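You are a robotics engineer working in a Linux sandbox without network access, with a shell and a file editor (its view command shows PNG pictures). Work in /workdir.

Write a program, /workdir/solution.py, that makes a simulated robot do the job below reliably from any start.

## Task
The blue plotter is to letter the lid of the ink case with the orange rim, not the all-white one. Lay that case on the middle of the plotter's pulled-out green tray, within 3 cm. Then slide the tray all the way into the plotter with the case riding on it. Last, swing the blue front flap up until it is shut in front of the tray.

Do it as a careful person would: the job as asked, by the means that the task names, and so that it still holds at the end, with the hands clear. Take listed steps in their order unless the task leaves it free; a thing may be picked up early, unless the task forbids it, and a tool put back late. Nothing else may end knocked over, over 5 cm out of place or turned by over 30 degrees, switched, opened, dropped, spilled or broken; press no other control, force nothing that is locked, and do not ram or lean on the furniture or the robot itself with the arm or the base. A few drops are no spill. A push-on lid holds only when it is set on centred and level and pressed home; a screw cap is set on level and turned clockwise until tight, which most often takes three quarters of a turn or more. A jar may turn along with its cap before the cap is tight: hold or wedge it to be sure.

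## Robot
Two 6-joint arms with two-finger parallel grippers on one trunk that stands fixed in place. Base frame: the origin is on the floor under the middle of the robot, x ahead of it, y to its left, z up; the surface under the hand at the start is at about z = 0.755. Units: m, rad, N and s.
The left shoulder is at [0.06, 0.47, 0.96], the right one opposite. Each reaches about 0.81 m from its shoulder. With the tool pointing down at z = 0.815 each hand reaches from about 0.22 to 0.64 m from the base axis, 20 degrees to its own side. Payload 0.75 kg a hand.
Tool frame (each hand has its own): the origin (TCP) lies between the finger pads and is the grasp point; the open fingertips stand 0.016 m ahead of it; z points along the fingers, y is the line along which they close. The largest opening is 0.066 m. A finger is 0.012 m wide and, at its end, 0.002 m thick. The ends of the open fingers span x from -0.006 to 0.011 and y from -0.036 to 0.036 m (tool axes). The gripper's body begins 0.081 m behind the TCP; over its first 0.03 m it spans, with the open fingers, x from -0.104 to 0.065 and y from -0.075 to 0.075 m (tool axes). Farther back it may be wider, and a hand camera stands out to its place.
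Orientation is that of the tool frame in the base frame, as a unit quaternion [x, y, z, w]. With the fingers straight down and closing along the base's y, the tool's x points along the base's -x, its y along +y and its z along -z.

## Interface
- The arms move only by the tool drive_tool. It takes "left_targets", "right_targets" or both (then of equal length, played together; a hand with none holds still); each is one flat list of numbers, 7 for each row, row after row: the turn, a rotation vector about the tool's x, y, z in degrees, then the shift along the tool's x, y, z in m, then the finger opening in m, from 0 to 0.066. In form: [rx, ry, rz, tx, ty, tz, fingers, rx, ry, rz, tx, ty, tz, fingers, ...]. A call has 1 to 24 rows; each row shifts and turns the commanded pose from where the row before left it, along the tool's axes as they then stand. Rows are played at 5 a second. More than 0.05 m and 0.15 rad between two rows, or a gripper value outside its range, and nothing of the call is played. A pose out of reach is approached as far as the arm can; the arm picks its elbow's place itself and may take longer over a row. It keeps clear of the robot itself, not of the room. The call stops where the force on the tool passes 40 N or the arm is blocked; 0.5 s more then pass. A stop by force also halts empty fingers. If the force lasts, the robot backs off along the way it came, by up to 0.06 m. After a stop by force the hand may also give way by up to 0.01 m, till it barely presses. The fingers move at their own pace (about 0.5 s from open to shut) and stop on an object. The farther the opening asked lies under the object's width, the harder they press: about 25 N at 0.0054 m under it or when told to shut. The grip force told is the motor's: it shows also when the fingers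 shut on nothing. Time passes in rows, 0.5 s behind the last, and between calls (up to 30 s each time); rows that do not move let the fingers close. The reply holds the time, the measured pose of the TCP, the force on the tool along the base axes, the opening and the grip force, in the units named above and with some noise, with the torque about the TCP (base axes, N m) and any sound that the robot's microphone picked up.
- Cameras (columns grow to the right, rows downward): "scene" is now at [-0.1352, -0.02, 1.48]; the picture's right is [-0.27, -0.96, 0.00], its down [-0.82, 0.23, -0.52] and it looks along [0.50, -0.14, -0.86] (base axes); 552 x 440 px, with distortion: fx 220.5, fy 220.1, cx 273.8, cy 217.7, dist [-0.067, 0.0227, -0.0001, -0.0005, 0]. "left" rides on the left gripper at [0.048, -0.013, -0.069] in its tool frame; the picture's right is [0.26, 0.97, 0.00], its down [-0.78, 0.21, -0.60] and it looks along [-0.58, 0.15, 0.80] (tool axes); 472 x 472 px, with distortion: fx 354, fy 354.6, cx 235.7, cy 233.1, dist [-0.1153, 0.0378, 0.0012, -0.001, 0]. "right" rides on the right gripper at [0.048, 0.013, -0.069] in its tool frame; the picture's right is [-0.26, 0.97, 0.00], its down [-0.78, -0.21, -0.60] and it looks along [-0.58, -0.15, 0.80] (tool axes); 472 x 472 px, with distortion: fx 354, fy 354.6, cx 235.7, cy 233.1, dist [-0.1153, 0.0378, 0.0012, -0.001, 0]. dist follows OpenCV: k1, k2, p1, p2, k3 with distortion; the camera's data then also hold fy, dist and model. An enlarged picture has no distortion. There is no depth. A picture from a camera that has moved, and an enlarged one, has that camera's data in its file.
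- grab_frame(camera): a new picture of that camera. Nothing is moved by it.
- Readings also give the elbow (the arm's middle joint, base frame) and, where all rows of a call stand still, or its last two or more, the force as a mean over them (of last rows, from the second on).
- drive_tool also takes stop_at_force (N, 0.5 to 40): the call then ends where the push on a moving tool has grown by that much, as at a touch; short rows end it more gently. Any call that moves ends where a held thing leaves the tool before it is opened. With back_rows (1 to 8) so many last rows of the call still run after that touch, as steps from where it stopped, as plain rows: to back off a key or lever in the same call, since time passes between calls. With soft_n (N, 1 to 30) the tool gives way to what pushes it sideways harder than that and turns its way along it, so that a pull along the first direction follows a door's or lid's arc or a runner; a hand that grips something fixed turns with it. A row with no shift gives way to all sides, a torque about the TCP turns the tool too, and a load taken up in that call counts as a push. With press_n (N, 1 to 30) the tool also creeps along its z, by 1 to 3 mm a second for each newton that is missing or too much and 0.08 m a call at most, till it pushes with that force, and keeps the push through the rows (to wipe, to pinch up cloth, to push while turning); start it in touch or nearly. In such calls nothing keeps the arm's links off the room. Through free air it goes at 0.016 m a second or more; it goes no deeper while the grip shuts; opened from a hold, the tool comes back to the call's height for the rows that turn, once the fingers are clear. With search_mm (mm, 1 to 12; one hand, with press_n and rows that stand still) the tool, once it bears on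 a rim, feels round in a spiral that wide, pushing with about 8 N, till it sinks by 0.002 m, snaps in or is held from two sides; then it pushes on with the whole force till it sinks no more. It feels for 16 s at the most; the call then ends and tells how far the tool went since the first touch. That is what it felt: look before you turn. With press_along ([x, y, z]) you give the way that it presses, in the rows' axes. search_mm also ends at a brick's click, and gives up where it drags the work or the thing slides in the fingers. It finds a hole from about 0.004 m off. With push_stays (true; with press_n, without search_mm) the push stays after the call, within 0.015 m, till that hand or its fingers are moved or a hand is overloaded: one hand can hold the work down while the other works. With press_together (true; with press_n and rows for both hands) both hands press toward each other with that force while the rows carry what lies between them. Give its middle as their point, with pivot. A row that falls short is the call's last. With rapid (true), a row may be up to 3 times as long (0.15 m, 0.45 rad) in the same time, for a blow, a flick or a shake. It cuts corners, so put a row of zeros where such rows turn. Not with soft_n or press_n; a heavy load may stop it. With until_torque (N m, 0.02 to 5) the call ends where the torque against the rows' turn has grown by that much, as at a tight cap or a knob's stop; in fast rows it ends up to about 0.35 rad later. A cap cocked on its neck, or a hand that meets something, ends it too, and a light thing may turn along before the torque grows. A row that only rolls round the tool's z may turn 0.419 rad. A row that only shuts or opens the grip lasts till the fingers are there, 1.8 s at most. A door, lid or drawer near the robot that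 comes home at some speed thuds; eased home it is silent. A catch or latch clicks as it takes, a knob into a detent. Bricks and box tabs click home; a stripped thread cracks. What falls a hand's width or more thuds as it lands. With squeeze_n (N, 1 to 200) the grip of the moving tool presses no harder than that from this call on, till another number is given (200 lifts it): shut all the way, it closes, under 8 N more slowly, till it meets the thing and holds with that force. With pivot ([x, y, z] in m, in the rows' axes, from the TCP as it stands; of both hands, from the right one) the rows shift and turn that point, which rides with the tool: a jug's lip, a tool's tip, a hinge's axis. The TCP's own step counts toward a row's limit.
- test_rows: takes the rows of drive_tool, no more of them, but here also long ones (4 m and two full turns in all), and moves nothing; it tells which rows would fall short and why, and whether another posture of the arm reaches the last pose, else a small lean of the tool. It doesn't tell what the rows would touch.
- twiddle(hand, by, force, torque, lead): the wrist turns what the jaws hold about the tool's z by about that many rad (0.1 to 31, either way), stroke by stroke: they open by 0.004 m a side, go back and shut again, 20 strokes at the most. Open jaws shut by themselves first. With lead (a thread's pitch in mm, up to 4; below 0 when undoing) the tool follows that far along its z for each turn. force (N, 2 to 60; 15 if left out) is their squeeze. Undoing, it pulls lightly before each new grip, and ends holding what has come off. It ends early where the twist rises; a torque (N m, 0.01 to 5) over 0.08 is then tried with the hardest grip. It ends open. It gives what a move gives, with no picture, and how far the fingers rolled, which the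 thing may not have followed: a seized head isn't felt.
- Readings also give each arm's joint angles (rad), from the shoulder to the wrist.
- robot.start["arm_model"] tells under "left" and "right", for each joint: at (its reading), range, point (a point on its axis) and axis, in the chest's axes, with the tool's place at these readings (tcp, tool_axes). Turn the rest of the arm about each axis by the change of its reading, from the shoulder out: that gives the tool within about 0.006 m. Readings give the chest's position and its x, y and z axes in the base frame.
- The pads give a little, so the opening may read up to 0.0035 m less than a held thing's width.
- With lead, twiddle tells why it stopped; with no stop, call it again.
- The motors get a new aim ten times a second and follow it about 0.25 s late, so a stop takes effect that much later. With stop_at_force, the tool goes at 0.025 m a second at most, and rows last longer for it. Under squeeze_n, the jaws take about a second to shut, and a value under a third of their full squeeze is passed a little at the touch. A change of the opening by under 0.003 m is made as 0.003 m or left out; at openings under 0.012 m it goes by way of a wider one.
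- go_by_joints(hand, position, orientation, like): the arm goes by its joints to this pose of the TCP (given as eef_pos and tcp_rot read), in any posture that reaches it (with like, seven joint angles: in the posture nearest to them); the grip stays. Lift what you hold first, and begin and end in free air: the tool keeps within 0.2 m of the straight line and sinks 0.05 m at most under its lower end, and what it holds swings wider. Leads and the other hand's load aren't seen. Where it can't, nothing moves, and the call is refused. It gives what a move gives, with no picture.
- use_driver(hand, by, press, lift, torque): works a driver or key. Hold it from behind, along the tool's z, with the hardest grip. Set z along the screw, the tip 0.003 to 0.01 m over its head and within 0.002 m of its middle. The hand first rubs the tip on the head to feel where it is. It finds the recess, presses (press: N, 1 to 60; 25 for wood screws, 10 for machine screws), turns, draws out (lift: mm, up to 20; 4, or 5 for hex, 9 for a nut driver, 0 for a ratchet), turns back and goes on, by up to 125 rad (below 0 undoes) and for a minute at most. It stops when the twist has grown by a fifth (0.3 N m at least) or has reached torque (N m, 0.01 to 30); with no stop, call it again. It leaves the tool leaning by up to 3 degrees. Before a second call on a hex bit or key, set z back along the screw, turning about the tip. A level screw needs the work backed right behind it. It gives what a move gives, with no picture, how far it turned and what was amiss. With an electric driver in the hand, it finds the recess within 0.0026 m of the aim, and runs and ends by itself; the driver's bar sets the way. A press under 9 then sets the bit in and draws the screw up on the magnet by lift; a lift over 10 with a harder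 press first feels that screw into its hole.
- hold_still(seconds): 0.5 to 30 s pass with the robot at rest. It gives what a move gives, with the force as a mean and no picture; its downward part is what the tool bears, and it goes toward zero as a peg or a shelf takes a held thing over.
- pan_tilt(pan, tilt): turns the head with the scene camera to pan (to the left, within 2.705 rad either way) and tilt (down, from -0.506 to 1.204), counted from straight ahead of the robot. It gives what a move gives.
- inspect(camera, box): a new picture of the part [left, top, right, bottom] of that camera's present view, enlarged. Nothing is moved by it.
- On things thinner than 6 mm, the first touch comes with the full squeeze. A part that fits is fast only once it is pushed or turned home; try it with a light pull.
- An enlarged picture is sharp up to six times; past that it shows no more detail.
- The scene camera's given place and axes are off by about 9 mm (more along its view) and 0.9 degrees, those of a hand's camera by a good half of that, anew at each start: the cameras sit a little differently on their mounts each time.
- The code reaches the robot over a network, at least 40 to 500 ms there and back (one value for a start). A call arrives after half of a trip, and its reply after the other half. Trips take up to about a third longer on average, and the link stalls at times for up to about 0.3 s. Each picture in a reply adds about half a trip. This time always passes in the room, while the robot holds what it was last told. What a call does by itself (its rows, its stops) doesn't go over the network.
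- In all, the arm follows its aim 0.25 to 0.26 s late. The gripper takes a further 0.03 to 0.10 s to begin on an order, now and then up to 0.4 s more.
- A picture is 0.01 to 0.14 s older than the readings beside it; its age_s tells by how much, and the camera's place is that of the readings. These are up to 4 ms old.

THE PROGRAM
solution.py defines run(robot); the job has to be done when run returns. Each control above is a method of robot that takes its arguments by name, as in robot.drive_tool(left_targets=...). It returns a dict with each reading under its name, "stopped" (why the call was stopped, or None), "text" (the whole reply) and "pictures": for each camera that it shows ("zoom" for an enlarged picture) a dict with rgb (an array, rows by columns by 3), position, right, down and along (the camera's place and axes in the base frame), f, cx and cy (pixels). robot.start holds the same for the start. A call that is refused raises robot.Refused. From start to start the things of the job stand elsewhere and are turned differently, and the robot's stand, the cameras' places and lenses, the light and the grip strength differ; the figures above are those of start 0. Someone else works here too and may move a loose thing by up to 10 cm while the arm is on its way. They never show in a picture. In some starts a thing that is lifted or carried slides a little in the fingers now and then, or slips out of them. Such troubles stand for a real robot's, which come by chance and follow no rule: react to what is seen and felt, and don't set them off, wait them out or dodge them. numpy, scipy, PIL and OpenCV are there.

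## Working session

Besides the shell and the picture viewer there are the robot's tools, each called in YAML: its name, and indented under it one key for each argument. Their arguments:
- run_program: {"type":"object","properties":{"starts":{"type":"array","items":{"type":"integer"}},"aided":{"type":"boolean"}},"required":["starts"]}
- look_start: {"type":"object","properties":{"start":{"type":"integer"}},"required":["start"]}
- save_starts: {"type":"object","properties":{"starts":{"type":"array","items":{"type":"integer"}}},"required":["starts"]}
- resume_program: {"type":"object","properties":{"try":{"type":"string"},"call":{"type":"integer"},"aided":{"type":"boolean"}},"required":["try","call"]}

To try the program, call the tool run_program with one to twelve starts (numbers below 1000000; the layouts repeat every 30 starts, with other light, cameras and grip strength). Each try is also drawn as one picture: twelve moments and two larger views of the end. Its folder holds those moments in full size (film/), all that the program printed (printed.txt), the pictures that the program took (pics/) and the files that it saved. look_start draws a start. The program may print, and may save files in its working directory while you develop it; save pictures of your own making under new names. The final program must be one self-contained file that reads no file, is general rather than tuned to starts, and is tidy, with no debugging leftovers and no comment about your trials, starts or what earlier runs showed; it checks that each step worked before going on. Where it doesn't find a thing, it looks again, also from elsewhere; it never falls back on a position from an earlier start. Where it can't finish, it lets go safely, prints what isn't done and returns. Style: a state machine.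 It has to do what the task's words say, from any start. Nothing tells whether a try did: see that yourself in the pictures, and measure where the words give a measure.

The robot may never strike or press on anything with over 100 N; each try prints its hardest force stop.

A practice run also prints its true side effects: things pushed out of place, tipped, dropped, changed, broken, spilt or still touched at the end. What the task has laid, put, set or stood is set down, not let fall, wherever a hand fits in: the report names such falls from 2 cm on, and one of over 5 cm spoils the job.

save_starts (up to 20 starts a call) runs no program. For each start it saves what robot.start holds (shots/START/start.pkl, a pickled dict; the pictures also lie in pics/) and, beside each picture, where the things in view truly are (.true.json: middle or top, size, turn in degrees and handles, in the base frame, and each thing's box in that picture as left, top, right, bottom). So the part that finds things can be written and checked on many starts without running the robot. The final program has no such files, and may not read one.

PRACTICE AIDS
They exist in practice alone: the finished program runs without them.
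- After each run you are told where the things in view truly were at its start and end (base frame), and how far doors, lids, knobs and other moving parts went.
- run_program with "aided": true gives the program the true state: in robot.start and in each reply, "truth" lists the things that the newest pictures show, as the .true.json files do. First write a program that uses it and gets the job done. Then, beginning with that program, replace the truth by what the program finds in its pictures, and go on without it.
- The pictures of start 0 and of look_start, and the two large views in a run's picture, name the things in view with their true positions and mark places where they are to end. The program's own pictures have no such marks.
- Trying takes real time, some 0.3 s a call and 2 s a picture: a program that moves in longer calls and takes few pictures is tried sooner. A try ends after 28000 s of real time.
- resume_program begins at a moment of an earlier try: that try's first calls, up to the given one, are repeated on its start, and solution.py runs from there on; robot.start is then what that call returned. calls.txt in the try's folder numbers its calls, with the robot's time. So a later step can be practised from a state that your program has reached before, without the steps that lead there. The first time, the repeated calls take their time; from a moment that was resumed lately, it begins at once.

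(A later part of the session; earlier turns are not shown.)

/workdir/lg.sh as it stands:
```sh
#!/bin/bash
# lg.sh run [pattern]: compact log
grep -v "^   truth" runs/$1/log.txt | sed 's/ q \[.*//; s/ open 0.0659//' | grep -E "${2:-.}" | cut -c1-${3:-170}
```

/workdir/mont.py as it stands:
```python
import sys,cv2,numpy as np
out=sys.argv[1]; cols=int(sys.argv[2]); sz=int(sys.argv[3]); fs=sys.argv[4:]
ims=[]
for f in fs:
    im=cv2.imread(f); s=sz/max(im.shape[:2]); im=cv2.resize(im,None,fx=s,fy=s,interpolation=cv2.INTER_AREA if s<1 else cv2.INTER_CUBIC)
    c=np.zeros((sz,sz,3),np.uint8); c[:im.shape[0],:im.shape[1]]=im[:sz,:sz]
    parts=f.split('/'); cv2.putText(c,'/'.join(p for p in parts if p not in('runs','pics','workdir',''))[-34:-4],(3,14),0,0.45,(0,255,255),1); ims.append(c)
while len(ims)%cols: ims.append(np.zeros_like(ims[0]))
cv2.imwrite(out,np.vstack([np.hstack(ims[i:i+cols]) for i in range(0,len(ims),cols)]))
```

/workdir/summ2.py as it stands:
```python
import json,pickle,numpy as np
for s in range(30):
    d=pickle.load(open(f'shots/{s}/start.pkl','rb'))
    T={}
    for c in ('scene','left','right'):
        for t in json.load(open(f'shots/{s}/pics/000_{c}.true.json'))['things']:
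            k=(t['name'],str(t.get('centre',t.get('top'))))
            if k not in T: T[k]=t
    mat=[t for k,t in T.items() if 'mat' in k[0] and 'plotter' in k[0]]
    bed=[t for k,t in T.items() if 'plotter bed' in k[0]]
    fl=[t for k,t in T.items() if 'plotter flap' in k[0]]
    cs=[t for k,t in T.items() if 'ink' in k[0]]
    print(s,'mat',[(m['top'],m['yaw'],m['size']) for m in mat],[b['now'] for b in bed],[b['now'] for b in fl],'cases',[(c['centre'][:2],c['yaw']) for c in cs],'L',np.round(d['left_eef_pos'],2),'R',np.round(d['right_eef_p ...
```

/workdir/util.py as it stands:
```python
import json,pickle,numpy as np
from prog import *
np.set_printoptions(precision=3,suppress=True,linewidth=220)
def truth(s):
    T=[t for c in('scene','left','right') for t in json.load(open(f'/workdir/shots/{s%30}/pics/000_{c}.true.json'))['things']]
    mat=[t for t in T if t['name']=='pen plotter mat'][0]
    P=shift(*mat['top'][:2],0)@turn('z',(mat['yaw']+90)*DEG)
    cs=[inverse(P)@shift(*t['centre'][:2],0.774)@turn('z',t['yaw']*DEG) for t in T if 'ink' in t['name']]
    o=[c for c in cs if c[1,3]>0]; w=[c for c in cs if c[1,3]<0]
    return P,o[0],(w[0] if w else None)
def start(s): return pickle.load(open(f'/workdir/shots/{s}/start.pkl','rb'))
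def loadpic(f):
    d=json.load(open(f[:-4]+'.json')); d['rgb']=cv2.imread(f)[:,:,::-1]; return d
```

```bash
cd /workdir && ./lg.sh 010_start26 "correct|in hand|STOP|SOUND|pressed|plan_next|plotter \(|^[A-Z]|None|==" | cut -c1-170; ls runs/010_start26 runs/010_start26/pics runs/010_start26/film; cat runs/010_start26/printed.txt | tail -20; ./lg.sh 010_start26 | tail -22
```

```text
== find_plotter  (call 0, t 0.0)
  plotter (0.5775 -0.1098 0.0000) h-45.1 s0.0
== find_case  (call 5, t 6.2)
  find_white_case -> None [0.1s]
== approach  (call 7, t 6.2)
  plan_next_move -> Drag left cost 4.54 [ 0.1545 -0.0414  0.    ] [0.8s]
== survey  (call 7, t 6.2)
  #11 correct by [ 0.2 25.3  0. ] mm [1.6 3.6 0. ] deg -> place_err [ 0.2 25.3  0. ] turn_err [1.6 3.6 0. ] mount [-0.   3.  -6.3] n3
  #13 correct by [-0.5 -0.6 -4.2] mm [-0.4 -0.6  0.2] deg -> place_err [-0.3 24.7 -4.2] turn_err [1.2 3.  0.3] mount [-0.   3.  -6.3] n4
== drag  (call 13, t 19.4)
  #22 correct by [ 0.  -1.5  1.6] mm [-0.9 -0.3  0.5] deg -> place_err [-0.2 23.2 -2.6] turn_err [0.3 2.7 0.8] mount [-0.   3.  -6.3] n5
== approach  (call 22, t 33.2)
  plan_next_move -> Transfer right cost 0.68 tilt 33 roll 0 goal (0.0000 0.0000 0.8060) h-150.0 s0.0 [0.0s]
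== survey  (call 24, t 40.3)
  #27 correct by [ 9.9 12.9  2.8] mm [-4.4  4.3  5.8] deg -> place_err [ 9.9 12.9  2.8] turn_err [-4.4  4.3  5.8] mount [ 4.   0.4 -9.6] n3
  #29 correct by [-0.5 -4.2 -2.3] mm [ 0.5 -4.4 -0.3] deg -> place_err [9.4 8.7 0.5] turn_err [-3.7 -0.1  5.6] mount [ 4.   0.4 -9.6] n3
== grasp  (call 29, t 48.0)
  #33 correct by [ 0.2 -0.3  1.9] mm [-0.3 -0.7  0.2] deg -> place_err [9.6 8.4 2.4] turn_err [-3.9 -0.8  5.8] mount [ 4.   0.4 -9.6] n3
  #35 correct by [ 0.   0.  -0.5] mm [-0.   0.1  0. ] deg -> place_err [9.6 8.4 1.9] turn_err [-4.  -0.7  5.9] mount [ 4.   0.4 -9.6] n3
  #37 correct by [-0.   0.  -0.2] mm [-0. -0.  0.] deg -> place_err [9.6 8.4 1.7] turn_err [-4.  -0.7  5.9] mount [ 4.   0.4 -9.6] n3
== carry  (call 38, t 58.2)
== check_hold  (call 39, t 59.6)
  in hand vs plan [ 0.4674  0.5331  1.6162  0.2729  0.4676 -0.1028]
== check_hold  (call 42, t 65.5)
  in hand vs plan [-0.2644  0.562  -1.804   0.1395 -3.3809  0.229 ]
== set_down  (call 43, t 65.5)
  pressed: tip [0.0072 0.0072 0.807 ] F [2.9 4.4 7.7] clicked False
== check_case  (call 47, t 72.2)
== survey  (call 47, t 72.2)
  #49 correct by [-0.7  4.3  0.5] mm [-0.6  4.6 -0.3] deg -> place_err [ 8.9 12.7  2.2] turn_err [-4.8  3.9  5.4] mount [ 4.1  0.5 -9.6] n4
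== push_tray  (call 49, t 74.2)
== feel_table  (call 50, t 77.3)
  pressed: tip [-0.0983  0.0059  0.7746] F [-3.5 -3.4 10.9] clicked False
  #53 correct by [  0.    0.  -12.5] mm [-0.  0.  0.] deg -> place_err [  8.9  12.7 -10.3] turn_err [-4.8  3.9  5.4] mount [ 4.1  0.5 -9.6] n4
  pressed: tip [0.0472 0.0042 0.7963] F [-4.7  4.6  2.5] clicked False
  #62 correct by [11.8  0.   0. ] mm [ 0. -0. -0.] deg -> place_err [ 20.8  12.7 -10.3] turn_err [-4.8  3.9  5.4] mount [ 4.1  0.5 -9.6] n5
== shut_flap  (call 62, t 95.6)
== feel_table  (call 63, t 97.7)
  pressed: tip [-0.0601 -0.1122  0.7627] F [ -9.7 -12.5   9.9] clicked False
  #68 correct by [0.  0.  0.2] mm [-0.  0. -0.] deg -> place_err [ 20.8  12.7 -10.1] turn_err [-4.8  3.9  5.4] mount [ 4.1  0.5 -9.6] n5
  pressed: tip [ 0.0697 -0.1074  0.8442] F [-1.3 11.1 -9.3] clicked False
SHUT_FLAP: the flap did not click shut
== back_off  (call 92, t 134.5)
== shut_flap  (call 93, t 136.2)
== feel_table  (call 94, t 137.8)
  pressed: tip [-0.061  -0.1096  0.7629] F [ 1.6  7.1 11.3] clicked False
  #100 correct by [0.  0.  0.1] mm [-0. -0.  0.] deg -> place_err [ 20.8  12.7 -10. ] turn_err [-4.8  3.9  5.4] mount [ 4.1  0.5 -9.6] n5
  pressed: tip [ 0.0705 -0.1074  0.8433] F [-8.5  3.4  1. ] clicked False
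SHUT_FLAP: the flap did not click shut
== back_off  (call 122, t 173.6)
== shut_flap  (call 123, t 175.4)
== feel_table  (call 124, t 176.9)
  pressed: tip [-0.062  -0.1091  0.763 ] F [-3.  -2.8  7.2] clicked False
  #129 correct by [ 0.   0.  -0.1] mm [-0. -0. -0.] deg -> place_err [ 20.8  12.7 -10.1] turn_err [-4.8  3.9  5.4] mount [ 4.1  0.5 -9.6] n5
  pressed: tip [ 0.07   -0.1086  0.8442] F [-11.6   3.1   4.3] clicked False
SHUT_FLAP: the flap did not click shut
== back_off  (call 150, t 210.5)
== shut_flap  (call 151, t 212.2)
== feel_table  (call 152, t 213.8)
  pressed: tip [-0.0617 -0.1102  0.7628] F [ -9.9 -12.   12. ] clicked False
  #158 correct by [0.  0.  0.2] mm [-0.  0.  0.] deg -> place_err [20.8 12.7 -9.9] turn_err [-4.8  3.9  5.4] mount [ 4.1  0.5 -9.6] n5
  pressed: tip [ 0.0712 -0.1093  0.842 ] F [-0.3 12.2 -9.1] clicked False
SHUT_FLAP: the flap did not click shut
== back_off  (call 179, t 248.2)
== shut_flap  (call 180, t 249.9)
== feel_table  (call 181, t 251.5)
  pressed: tip [-0.0602 -0.1121  0.7633] F [-12.  -19.4  12.9] clicked False
  #186 correct by [ 0.   0.  -0.3] mm [0. 0. 0.] deg -> place_err [ 20.8  12.7 -10.2] turn_err [-4.8  3.9  5.4] mount [ 4.1  0.5 -9.6] n5
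   SOUND heard: click
  pressed: tip [ 0.056  -0.1052  0.8437] F [-10.4   9.3   3.9] clicked True
Done.
runs/010_start26:
calls.txt
film
film.png
log.txt
pics
printed.txt
solution.py

runs/010_start26/film:
00_0s.png
01_13s.png
02_37s.png
03_56s.png
04_77s.png
05_94s.png
06_119s.png
07_142s.png
08_170s.png
09_200s.png
10_250s.png
11_289s.png

runs/010_start26/pics:
000_left.json
000_left.png
000_right.json
000_right.png
000_scene.json
000_scene.png
005_scene.json
005_scene.png
006_zoom.json
006_zoom.png
007_zoom.json
007_zoom.png
008_zoom.json
008_zoom.png
009_left.json
009_left.png
013_left.json
013_left.png
016_left.json
016_left.png
027_left.json
027_left.png
031_right.json
031_right.png
034_right.json
034_right.png
036_right.json
036_right.png
041_right.json
041_right.png
043_right.json
043_right.png
046_right.json
046_right.png
049_right.json
049_right.png
053_right.json
053_right.png
060_right.json
060_right.png
077_right.json
077_right.png
SHUT_FLAP: the flap did not click shut
SHUT_FLAP: the flap did not click shut
SHUT_FLAP: the flap did not click shut
SHUT_FLAP: the flap did not click shut
Done.
  #189 t260.2 r follow n1 free tool (-0.0675 -0.1103 0.7747) err [ 0.9 -0.3 -0. ] F [2.2 3.5 3.9] open 0.0000
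  #190 t262.0 r follow n5 cont tool (-0.0443 -0.1104 0.7758) err [ 0.  -0.4  1.1] F [ 9.3 17.5 -8.9] open 0.0000
  #191 t265.6 r follow n14 cont tool (-0.0125 -0.1105 0.8426) err [-3.5 -0.5 -1. ] F [11.3 19.7 -7.2] open 0.0000
  #192 t266.8 r follow n2 cont tool (-0.0229 -0.1103 0.8337) err [ 0.9 -0.3  0.5] F [ -8.7 -12.7   2.9] open 0.0000
  #193 t267.7 r follow n1 free tool (-0.0184 -0.1100 0.8338) err [-1.   0.   1.1] F [11.6 16.8 -7.3] open 0.0000
  #194 t270.8 r follow n12 cont tool (0.0301 -0.1096 0.8556) err [-2.9  0.4  0.9] F [11.8 16.6 -5.6] open 0.0000
  #195 t272.0 r follow n1 cont tool (0.0335 -0.1109 0.8534) err [-2.6 -0.9 -1.3] F [-0.6  3.1  5.2] open 0.0000
  #196 t272.9 r follow n1 cont tool (0.0377 -0.1114 0.8522) err [-1.4 -1.4 -2.5] F [-3.  -1.3  3. ] open 0.0000
  #197 t273.9 r follow n1 cont tool (0.0402 -0.1100 0.8549) err [-1.8  0.   0.2] F [ 6.2 10.3 -5.4] open 0.0000
  #198 t274.8 r follow n1 cont tool (0.0404 -0.1094 0.8546) err [-4.7  0.6 -0.1] F [12.1 18.2 -6. ] open 0.0000
  #199 t275.8 r follow n1 cont tool (0.0406 -0.1099 0.8525) err [-7.5  0.1 -2.2] F [-3.3  2.2  3.3] open 0.0000
  #200 t276.8 r follow n1 cont tool (0.0409 -0.1101 0.8516) err [-10.2  -0.1  -3.1] F [-8.9  1.3  3. ] open 0.0000
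  #201 t278.0 r follow n1 cont tool (0.0409 -0.1084 0.8542) err [-13.2   1.6  -0.5] F [ 2.4 15.7 -7.2] open 0.0000
  #202 t278.9 r follow n1 cont tool (0.0410 -0.1071 0.8522) err [-16.1   2.9  -2.5] F [-12.2   0.8   3.6] open 0.0000
  #203 t279.9 r follow n1 cont tool (0.0413 -0.1075 0.8508) err [-18.8   2.5  -3.9] F [-15.4  -0.8   1.7] open 0.0000
   SOUND heard: click
  #204 t280.8 r follow n1 cont tool (0.0440 -0.1069 0.8555) err [-19.1   3.1   0.8] F [ 1.9 20.8 -5.3] open 0.0000
  #205 t281.8 r follow n1 cont tool (0.0439 -0.1056 0.8527) err [-22.2   4.4  -2. ] F [-10.4   9.3   3.9] open 0.0000
  pressed: tip [ 0.056  -0.1052  0.8437] F [-10.4   9.3   3.9] clicked True
  #206 t284.2 r follow n8 cont tool (-0.0718 -0.1116 0.8574) err [ 0.5 -1.6 -1.3] F [ -8.9 -16.2   2.7] open 0.0000
  #207 t288.7 r follow n19 free tool (-0.0462 -0.4390 1.0946) err [-2.7 -4.9  4.8] F [6.6 3.4 5.5] open 0.0000
Done.
```

```bash
cd /workdir && for r in 008_start0 009_start2 009_start13 010_start19 010_start24; do echo "--- $r"; ./lg.sh $r | sed -n '/== push_tray/,$p' | grep -E "correct|pressed|n5 cont|n14 cont|n12 cont|n4 cont|SOUND|STOP" | cut -c1-135; done
```

```text
--- 008_start0
--- 009_start2
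  pressed: tip [-0.1025 -0.0011  0.7572] F [ -6.5 -17.8  26.9] clicked False
  #37 correct by [0.  0.  4.9] mm [-0.  0. -0.] deg -> place_err [27.1  2.6  5.9] turn_err [1.7 1.  0.4] mount [-1.   3.9  2.2] q0.37
   STOP stopped in row 1 (left hand): the force on the tool passed its limit at 40 N (the readings are from after the stop); the comman
  pressed: tip [0.051  0.0056 0.7854] F [-2.3  2.7  1.5] clicked False
  pressed: tip [-0.06    0.11    0.7613] F [  0.5 -17.1  18.9] clicked False
  #52 correct by [0.  0.  1.7] mm [-0. -0.  0.] deg -> place_err [27.1  2.6  7.7] turn_err [1.7 1.  0.4] mount [-1.   3.9  2.2] q0.37
  #57 t75.7 l follow n5 cont tool (-0.0528 0.1119 0.7717) err [-8.5  1.9 -3. ] F [ -9.2 -27.6  13. ] open 0.0006
  #58 t79.1 l follow n14 cont tool (-0.0108 0.1115 0.8442) err [-1.8  1.5  0.6] F [-2.1 -6.8 -8.9] open 0.0000
  #62 t85.1 l follow n12 cont tool (0.0273 0.1147 0.8507) err [-5.8  4.7 -4. ] F [ -7.6 -20.7   3.5] open 0.0000
   SOUND heard: click
  pressed: tip [0.0425 0.117  0.8382] F [-14.9 -29.    6.2] clicked True
--- 009_start13
  pressed: tip [-0.1037  0.0018  0.7658] F [-17.7  -1.1  27.1] clicked False
  #39 correct by [ 0.   0.  -2.7] mm [ 0. -0.  0.] deg -> place_err [-3.7 -3.3 -0.2] turn_err [-0.1  1.5 -3.1] mount [-6.   0.8  9.6] q
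  pressed: tip [ 0.0589 -0.0037  0.7874] F [-23.9 -15.9   9.3] clicked False
  pressed: tip [-0.0606 -0.0818  0.7633] F [-14.5  -0.6  19.7] clicked False
  #55 correct by [ 0.   0.  -0.3] mm [ 0. -0. -0.] deg -> place_err [-3.7 -3.3 -0.5] turn_err [-0.1  1.5 -3.1] mount [-6.   0.8  9.6] q
  #58 t84.0 l follow n5 cont tool (-0.0480 -0.0812 0.7729) err [-3.7 -1.2 -1.8] F [-16.7  -4.7   8.7] open 0.0000
  #59 t87.4 l follow n14 cont tool (-0.0107 -0.0802 0.8418) err [-1.7 -0.2 -1.8] F [ -1.2  -2.6 -10.8] open 0.0000
  #62 t92.1 l follow n12 cont tool (0.0309 -0.0782 0.8520) err [-2.2  1.8 -2.7] F [-14.1  -1.5   4.7] open 0.0000
   SOUND heard: click
  pressed: tip [ 0.0479 -0.0849  0.838 ] F [-25.  -12.2   5.7] clicked True
--- 010_start19
  pressed: tip [-0.0971 -0.0014  0.7663] F [-17.   -7.8  13.8] clicked False
  #40 correct by [ 0.   0.  -4.2] mm [ 0.  0. -0.] deg -> place_err [-2.2  9.  -2.3] turn_err [ 0.4  1.1 -2.4] mount [-2.5 -2.8  5.7] n
  pressed: tip [ 0.0561 -0.0001  0.7934] F [ 0.4 11.4  4.2] clicked False
  #50 correct by [2.9 0.  0. ] mm [0. 0. 0.] deg -> place_err [ 0.8  9.  -2.3] turn_err [ 0.4  1.1 -2.4] mount [-2.5 -2.8  5.7] n5
  pressed: tip [-0.0619 -0.0794  0.7626] F [-16.5  -1.3  21.5] clicked False
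  #57 correct by [0.  0.  0.4] mm [ 0. -0.  0.] deg -> place_err [ 0.8  9.  -1.9] turn_err [ 0.4  1.1 -2.4] mount [-2.5 -2.8  5.7] n5
  #59 t86.7 r follow n5 cont tool (-0.0484 -0.0799 0.7764) err [-4.1  0.1  1.7] F [ 11.1  11.2 -12.4] open 0.0000
  #60 t90.2 r follow n14 cont tool (-0.0098 -0.0807 0.8444) err [-0.7 -0.7  0.8] F [13.1  5.9 -9.5] open 0.0000
  #63 t95.3 r follow n12 cont tool (0.0319 -0.0801 0.8557) err [-1.2 -0.1  1.1] F [13.   5.6 -8.3] open 0.0000
   SOUND heard: click
  pressed: tip [ 0.0492 -0.0787  0.8446] F [11.3 16.9 -5.2] clicked True
--- 010_start24
  pressed: tip [-0.0968  0.0009  0.7703] F [-11.7 -11.5  10.6] clicked False
  #46 correct by [ 0.   0.  -8.2] mm [ 0.  0. -0.] deg -> place_err [ 3.6  7.8 -5.7] turn_err [-2.5  1.8 -3.2] mount [ 0.  -1.2 10.6] n
  pressed: tip [0.0611 0.0051 0.7932] F [-11.3   2.4   5. ] clicked False
  #58 correct by [-2.1  0.   0. ] mm [0. 0. 0.] deg -> place_err [ 1.5  7.8 -5.7] turn_err [-2.5  1.8 -3.2] mount [ 0.  -1.2 10.6] n5
  pressed: tip [-0.0616 -0.0792  0.7639] F [-15.7  -6.9  19.6] clicked False
  #65 correct by [ 0.  0. -1.] mm [ 0. -0. -0.] deg -> place_err [ 1.5  7.8 -6.7] turn_err [-2.5  1.8 -3.2] mount [ 0.  -1.2 10.6] n5
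  #70 t85.9 r follow n5 cont tool (-0.0464 -0.0805 0.7747) err [-2.1 -0.5 -0. ] F [-13.4  -4.1   7.6] open 0.0000
  #71 t89.3 r follow n14 cont tool (-0.0114 -0.0806 0.8431) err [-2.4 -0.6 -0.5] F [ -2.3   1.6 -10.3] open 0.0000
  #74 t94.1 r follow n12 cont tool (0.0318 -0.0798 0.8541) err [-1.2  0.2 -0.6] F [-12.7  -3.9   3.2] open 0.0000
   SOUND heard: click
  pressed: tip [ 0.0498 -0.0745  0.8429] F [-19.7   2.5   4.6] clicked Truegrep: runs/008_start0/log.txt: No such file or directory
```

```bash
cd /workdir && python3 mont.py v/a.png 3 440 runs/010_start26/pics/077_right.png runs/010_start26/pics/060_right.png runs/010_start26/film/06_119s.png runs/010_start24/pics/$(ls runs/010_start24/pics | grep png | tail -1) runs/010_start19/pics/$(ls runs/010_start19/pics | grep png | tail -1) runs/010_start26/film/11_289s.png
```

```text
(no output)
```

View /workdir/v/a.png

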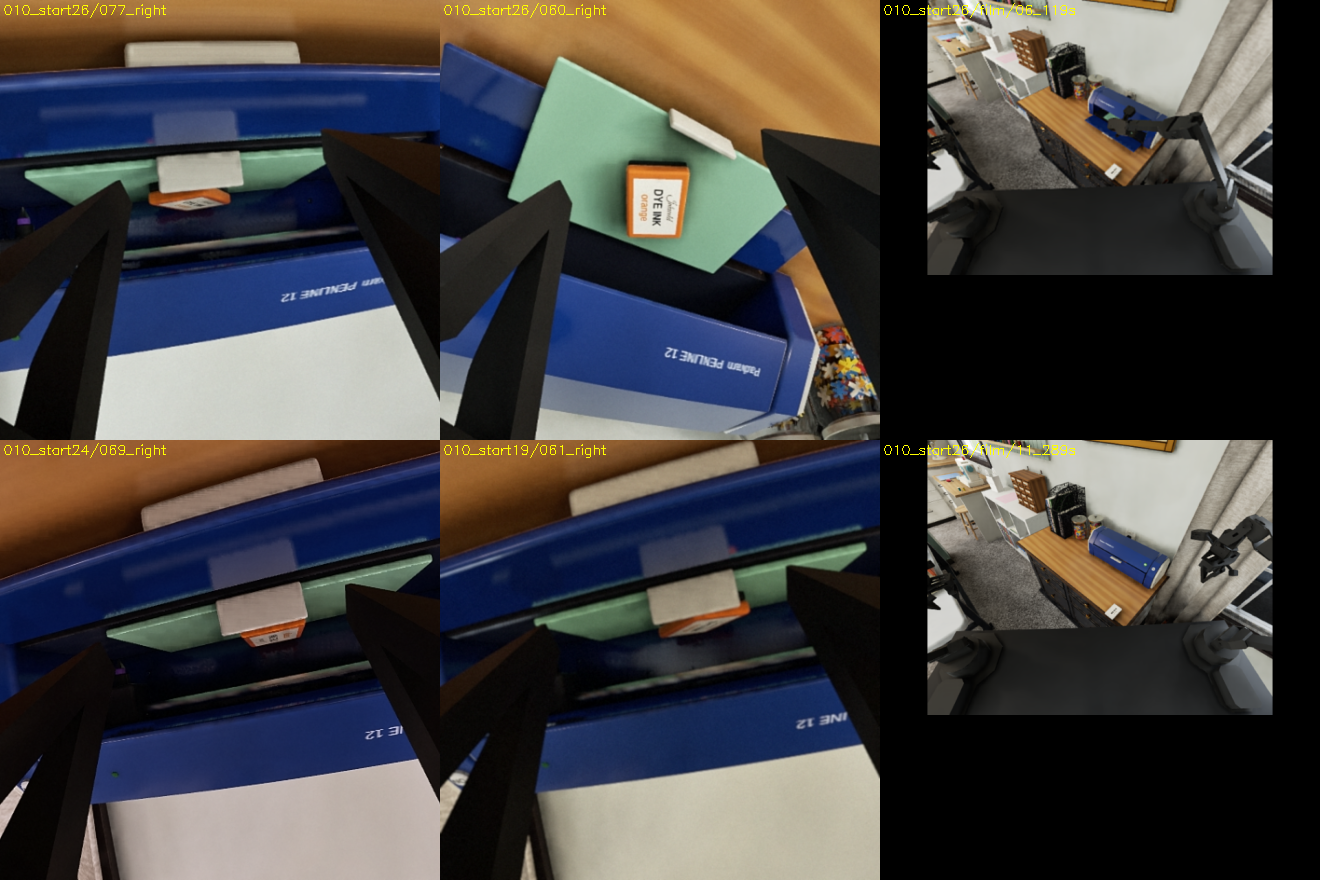

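```bash
cd /workdir && python3 summ2.py | cut -c1-170; cat t4.py
```

```text
0 mat [([0.48, -0.085, 0.787], -90.0, [0.22, 0.138])] [0.135] [90.0] cases [([0.339, 0.067], 90.0), ([0.29, -0.27], 180.0)] L [0.35 0.06 0.96] R [ 0.4  -0.22  0.99] 220.5
1 mat [([0.48, -0.035, 0.787], -90.0, [0.22, 0.138])] [0.135] [90.0] cases [([0.292, 0.263], 178.0), ([0.36, -0.184], -180.0)] L [0.32 0.16 1.06] R [ 0.28 -0.09  1.05] 25
2 mat [([0.258, 0.845, 0.787], -45.0, [0.22, 0.138])] [0.135] [90.0] cases [([0.042, 0.891], -135.0), ([0.325, 0.608], -135.0)] L [0.29 0.38 1.03] R [0.29 0.02 0.99] 229.
3 mat [([0.48, -0.585, 0.787], -90.0, [0.22, 0.138])] [0.135] [90.0] cases [([0.302, -0.399], 88.0)] L [ 0.29 -0.02  1.  ] R [ 0.3  -0.39  1.06] 242.5
4 mat [([0.53, 0.065, 0.787], -90.0, [0.22, 0.138])] [0.135] [90.0] cases [([0.342, 0.289], -1.0), ([0.332, -0.12], 180.0)] L [0.46 0.35 0.99] R [ 0.29 -0.05  1.04] 224.5
5 mat [([0.562, -0.117, 0.787], -135.0, [0.22, 0.138])] [0.135] [90.0] cases [([0.582, 0.168], 135.0), ([0.299, -0.115], 135.0)] L [0.36 0.68 1.01] R [ 0.34 -0.24  1.08] 
6 mat [([0.562, -0.117, 0.787], -135.0, [0.22, 0.138])] [0.135] [90.0] cases [([0.602, 0.163], 133.0), ([0.321, -0.137], 135.0)] L [0.36 0.68 1.  ] R [ 0.32 -0.15  1.07] 
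7 mat [([0.53, 0.065, 0.787], -90.0, [0.22, 0.138])] [0.135] [90.0] cases [([0.404, 0.264], -90.0), ([0.317, -0.12], 180.0)] L [0.39 0.21 0.99] R [ 0.28 -0.09  1.08] 269.
8 mat [([0.48, -0.085, 0.787], -90.0, [0.22, 0.138])] [0.135] [90.0] cases [([0.36, 0.071], 180.0), ([0.36, -0.329], 180.0)] L [0.28 0.06 1.06] R [ 0.37 -0.27  1.03] 307.
9 mat [([0.562, -0.117, 0.787], -135.0, [0.22, 0.138])] [0.135] [90.0] cases [([0.589, 0.197], -44.0), ([0.299, -0.115], 135.0)] L [0.34 0.1  1.02] R [ 0.26 -0.12  1.08] 
10 mat [([0.633, -0.612, 0.787], -135.0, [0.22, 0.138])] [0.135] [90.0] cases [([0.619, -0.354], 44.0), ([0.375, -0.699], 135.0)] L [ 0.35 -0.01  0.96] R [ 0.29 -0.42  0.
11 mat [([0.562, -0.117, 0.787], -135.0, [0.22, 0.138])] [0.135] [90.0] cases [([0.561, 0.105], 47.0), ([0.31, -0.199], 135.0)] L [0.28 0.08 1.08] R [ 0.31 -0.17  1.05] 2
12 mat [([0.53, -0.035, 0.787], -90.0, [0.22, 0.138])] [0.135] [90.0] cases [([0.425, 0.169], 2.0), ([0.45, -0.22], 180.0)] L [0.34 0.11 1.02] R [ 0.32 -0.16  1.03] 285.1
13 mat [([0.47, 0.633, 0.787], -45.0, [0.22, 0.138])] [0.135] [90.0] cases [([0.175, 0.674], -137.0)] L [0.07 0.83 0.98] R [0.29 0.04 0.96] 243.5
14 mat [([0.48, 0.015, 0.787], -90.0, [0.22, 0.138])] [0.135] [90.0] cases [([0.392, 0.23], 180.0), ([0.392, -0.17], 180.0)] L [0.43 0.26 1.  ] R [ 0.34 -0.11  0.99] 268.
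15 mat [([0.43, -0.035, 0.787], -90.0, [0.22, 0.138])] [0.135] [90.0] cases [([0.305, 0.193], 2.0), ([0.239, -0.22], 180.0)] L [0.33 0.14 1.05] R [ 0.31 -0.17  1.05] 224.
16 mat [([0.265, -0.73, 0.787], -180.0, [0.22, 0.138])] [0.135] [90.0] cases [([0.45, -0.65], 89.0)] L [0.19 0.47 0.91] R [ 0.19 -0.47  0.91] 241.3
17 mat [([0.612, 0.562, 0.787], -45.0, [0.22, 0.138])] [0.135] [90.0] cases [([0.356, 0.61], 136.0), ([0.599, 0.288], -135.0)] L [0.38 0.42 1.05] R [0.29 0.02 0.96] 301.2
18 mat [([0.48, -0.085, 0.787], -90.0, [0.22, 0.138])] [0.135] [90.0] cases [([0.272, 0.085], 91.0), ([0.36, -0.311], 180.0)] L [0.35 0.07 0.99] R [ 0.31 -0.17  1.07] 229
19 mat [([0.465, -0.53, 0.787], -180.0, [0.22, 0.138])] [0.135] [90.0] cases [([0.68, -0.325], 90.0), ([0.28, -0.325], 90.0)] L [ 0.29 -0.05  0.96] R [ 0.28 -0.36  1.05] 
20 mat [([0.562, -0.117, 0.787], -135.0, [0.22, 0.138])] [0.135] [90.0] cases [([0.598, 0.088], 135.0), ([0.315, -0.194], 135.0)] L [0.36 0.67 0.99] R [ 0.34 -0.25  1.09]
21 mat [([0.43, 0.015, 0.787], -90.0, [0.22, 0.138])] [0.135] [90.0] cases [([0.338, 0.23], -180.0), ([0.338, -0.17], -180.0)] L [0.31 0.17 1.06] R [ 0.27 -0.11  1.07] 24
22 mat [([0.43, -0.035, 0.787], -90.0, [0.22, 0.138])] [0.135] [90.0] cases [([0.263, 0.167], -89.0), ([0.342, -0.22], 180.0)] L [0.27 0.11 1.06] R [ 0.32 -0.16  1.07] 27
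23 mat [([0.565, -0.43, 0.787], -180.0, [0.22, 0.138])] [0.135] [90.0] cases [([0.725, -0.322], -179.0), ([0.324, -0.31], 90.0)] L [ 0.29 -0.03  0.96] R [ 0.37 -0.4   1.0
24 mat [([0.562, -0.329, 0.787], -135.0, [0.22, 0.138])] [0.135] [90.0] cases [([0.615, -0.106], 135.0), ([0.332, -0.389], 135.0)] L [0.41 0.57 1.03] R [ 0.3  -0.4   1.06
25 mat [([0.515, -0.48, 0.787], -180.0, [0.22, 0.138])] [0.135] [90.0] cases [([0.735, -0.333], 2.0), ([0.33, -0.326], 90.0)] L [ 0.29 -0.04  0.96] R [ 0.3  -0.33  1.05] 
26 mat [([0.562, -0.117, 0.787], -135.0, [0.22, 0.138])] [0.135] [90.0] cases [([0.607, 0.107], 47.0), ([0.288, -0.104], 135.0)] L [0.36 0.68 1.02] R [ 0.41 -0.3   1.01] 
27 mat [([0.43, -0.335, 0.787], -90.0, [0.22, 0.138])] [0.135] [90.0] cases [([0.272, -0.088], 1.0), ([0.261, -0.52], 180.0)] L [ 0.29 -0.02  0.96] R [ 0.29 -0.41  1.07] 
28 mat [([0.562, -0.612, 0.787], -135.0, [0.22, 0.138])] [0.135] [90.0] cases [([0.59, -0.414], 135.0), ([0.308, -0.697], 135.0)] L [ 0.35 -0.01  0.96] R [ 0.29 -0.36  1.
29 mat [([0.562, -0.612, 0.787], -135.0, [0.22, 0.138])] [0.135] [90.0] cases [([0.59, -0.414], 135.0), ([0.308, -0.697], 135.0)] L [ 0.29 -0.03  0.96] R [ 0.31 -0.4   1.
from util import *
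import time,sys
class Fake:
    def __init__(s,st): s.start=st
def setup(s):
    P,o,w=truth(s); st=start(s); room=Room(P); room.white_case=w
    arms=[Arm(Fake(st),h,room) for h in HANDS]; arms[0].other,arms[1].other=arms[1],arms[0]
    return P,o,w,st,room,arms
if __name__=='__main__':
  for s in (map(int,sys.argv[1:]) if len(sys.argv)>1 else range(30)):
    P,o,w,st,room,arms=setup(s)
    t=time.time(); pl=plan_next_move(arms,o); t=time.time()-t
    def d(pl):
        if pl is None: return 'NONE'
        if isinstance(pl,Drag): return '%s DRAG c%.2f tilt%.0f len %.3f'%(pl.arm.hand,pl.cost,180-np.degrees(slope(pl.stroke[1])),np.linalg.norm(place(pl.stroke[2]-pl.stroke[1])))
        g=pl.grasp; z=g[:3,2]
        return '%s c%.2f tilt%.0f roll%.0f goal(%.3f %.3f %.0f)'%(pl.arm.hand,pl.cost,np.degrees(np.arcsin(-pl.hold[2,0])),np.degrees(np.arcsin(g[2,1])),*pl.goal[:2,3],np.degrees(heading(pl.goal@pl.hold@turn('y',np.pi))))
    out=d(pl)
    for k in range(3):
        if pl is None: break
        if isinstance(pl,Drag):
            dv=place(pl.stroke[2]-pl.stroke[1]); o=o@shift(*dv)
        elif pl.goal[2,3]<0.79: o=pl.goal
        else: break
        pl=plan_next_move(arms,o); out+=' -> '+d(pl)
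    room.tray_out=False
    sn=plan_stance([pl.arm,pl.arm.other] if pl else arms); room.tray_out=True
    ds='NONE' if sn is None else '%s push b%.0f t%.0f flap b%.0f t%.0f y%.2f'%(sn.arm.hand,np.degrees(np.arctan2(sn.push_leans[0,1,2],sn.push_leans[0,0,2])),180-np.degrees(slope(sn.push_leans[0])),np.degrees(np.arctan2(sn.flap_lean[1,2],sn.flap_lean[0,2])),180-np.degrees(slope(sn.flap_lean)),sn.flap_y)
    eye=np.array(st['pictures']['scene']['position'])
    rj=[place(link_poses(a.hand,resting_joints(a,eye))[2]) for a in arms]
    print(s,'%.1fs'%t,out,'|',ds)
```

```bash
cd /workdir && python3 mont.py v/a.png 3 440 runs/010_start26/pics/005_scene.png runs/010_start26/pics/007_zoom.png runs/010_start26/pics/008_zoom.png runs/010_start26/pics/031_right.png runs/010_start26/pics/013_left.png runs/010_start26/pics/027_left.png; ./lg.sh 010_start26 "find_" | head; ./lg.sh 010_start24 "find_white" ; ./lg.sh 010_start19 "find_white"
```

```text
== find_plotter  (call 0, t 0.0)
== find_case  (call 5, t 6.2)
  find_orange_case -> (-0.1276 0.1929 0.7734) h-88.5 s0.6 [0.1s]
  find_white_case -> None [0.1s]
  find_white_case -> (-0.2119 -0.1907 0.7867) h179.5 s1.9 [0.2s]
  find_orange_case -> (-0.1269 0.1879 0.7776) h90.4 s0.8 [0.1s]
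  find_orange_case -> (-0.1669 0.0362 0.7721) h90.4 s1.1 [0.1s]
  find_orange_case -> (-0.1842 0.0428 0.7707) h97.1 s4.4 [0.2s]
  find_orange_case -> (-0.1766 0.0415 0.7720) h-83.7 s0.7 [0.1s]
  find_orange_case -> (-0.1766 0.0412 0.7745) h96.2 s0.1 [0.1s]
  find_white_case -> None [0.1s]
  find_white_case -> (-0.1213 -0.2053 0.7725) h179.9 s0.3 [0.1s]
  find_white_case -> None [0.2s]
  find_white_case -> (-0.2102 -0.1921 0.7831) h179.5 s1.6 [0.2s]
```

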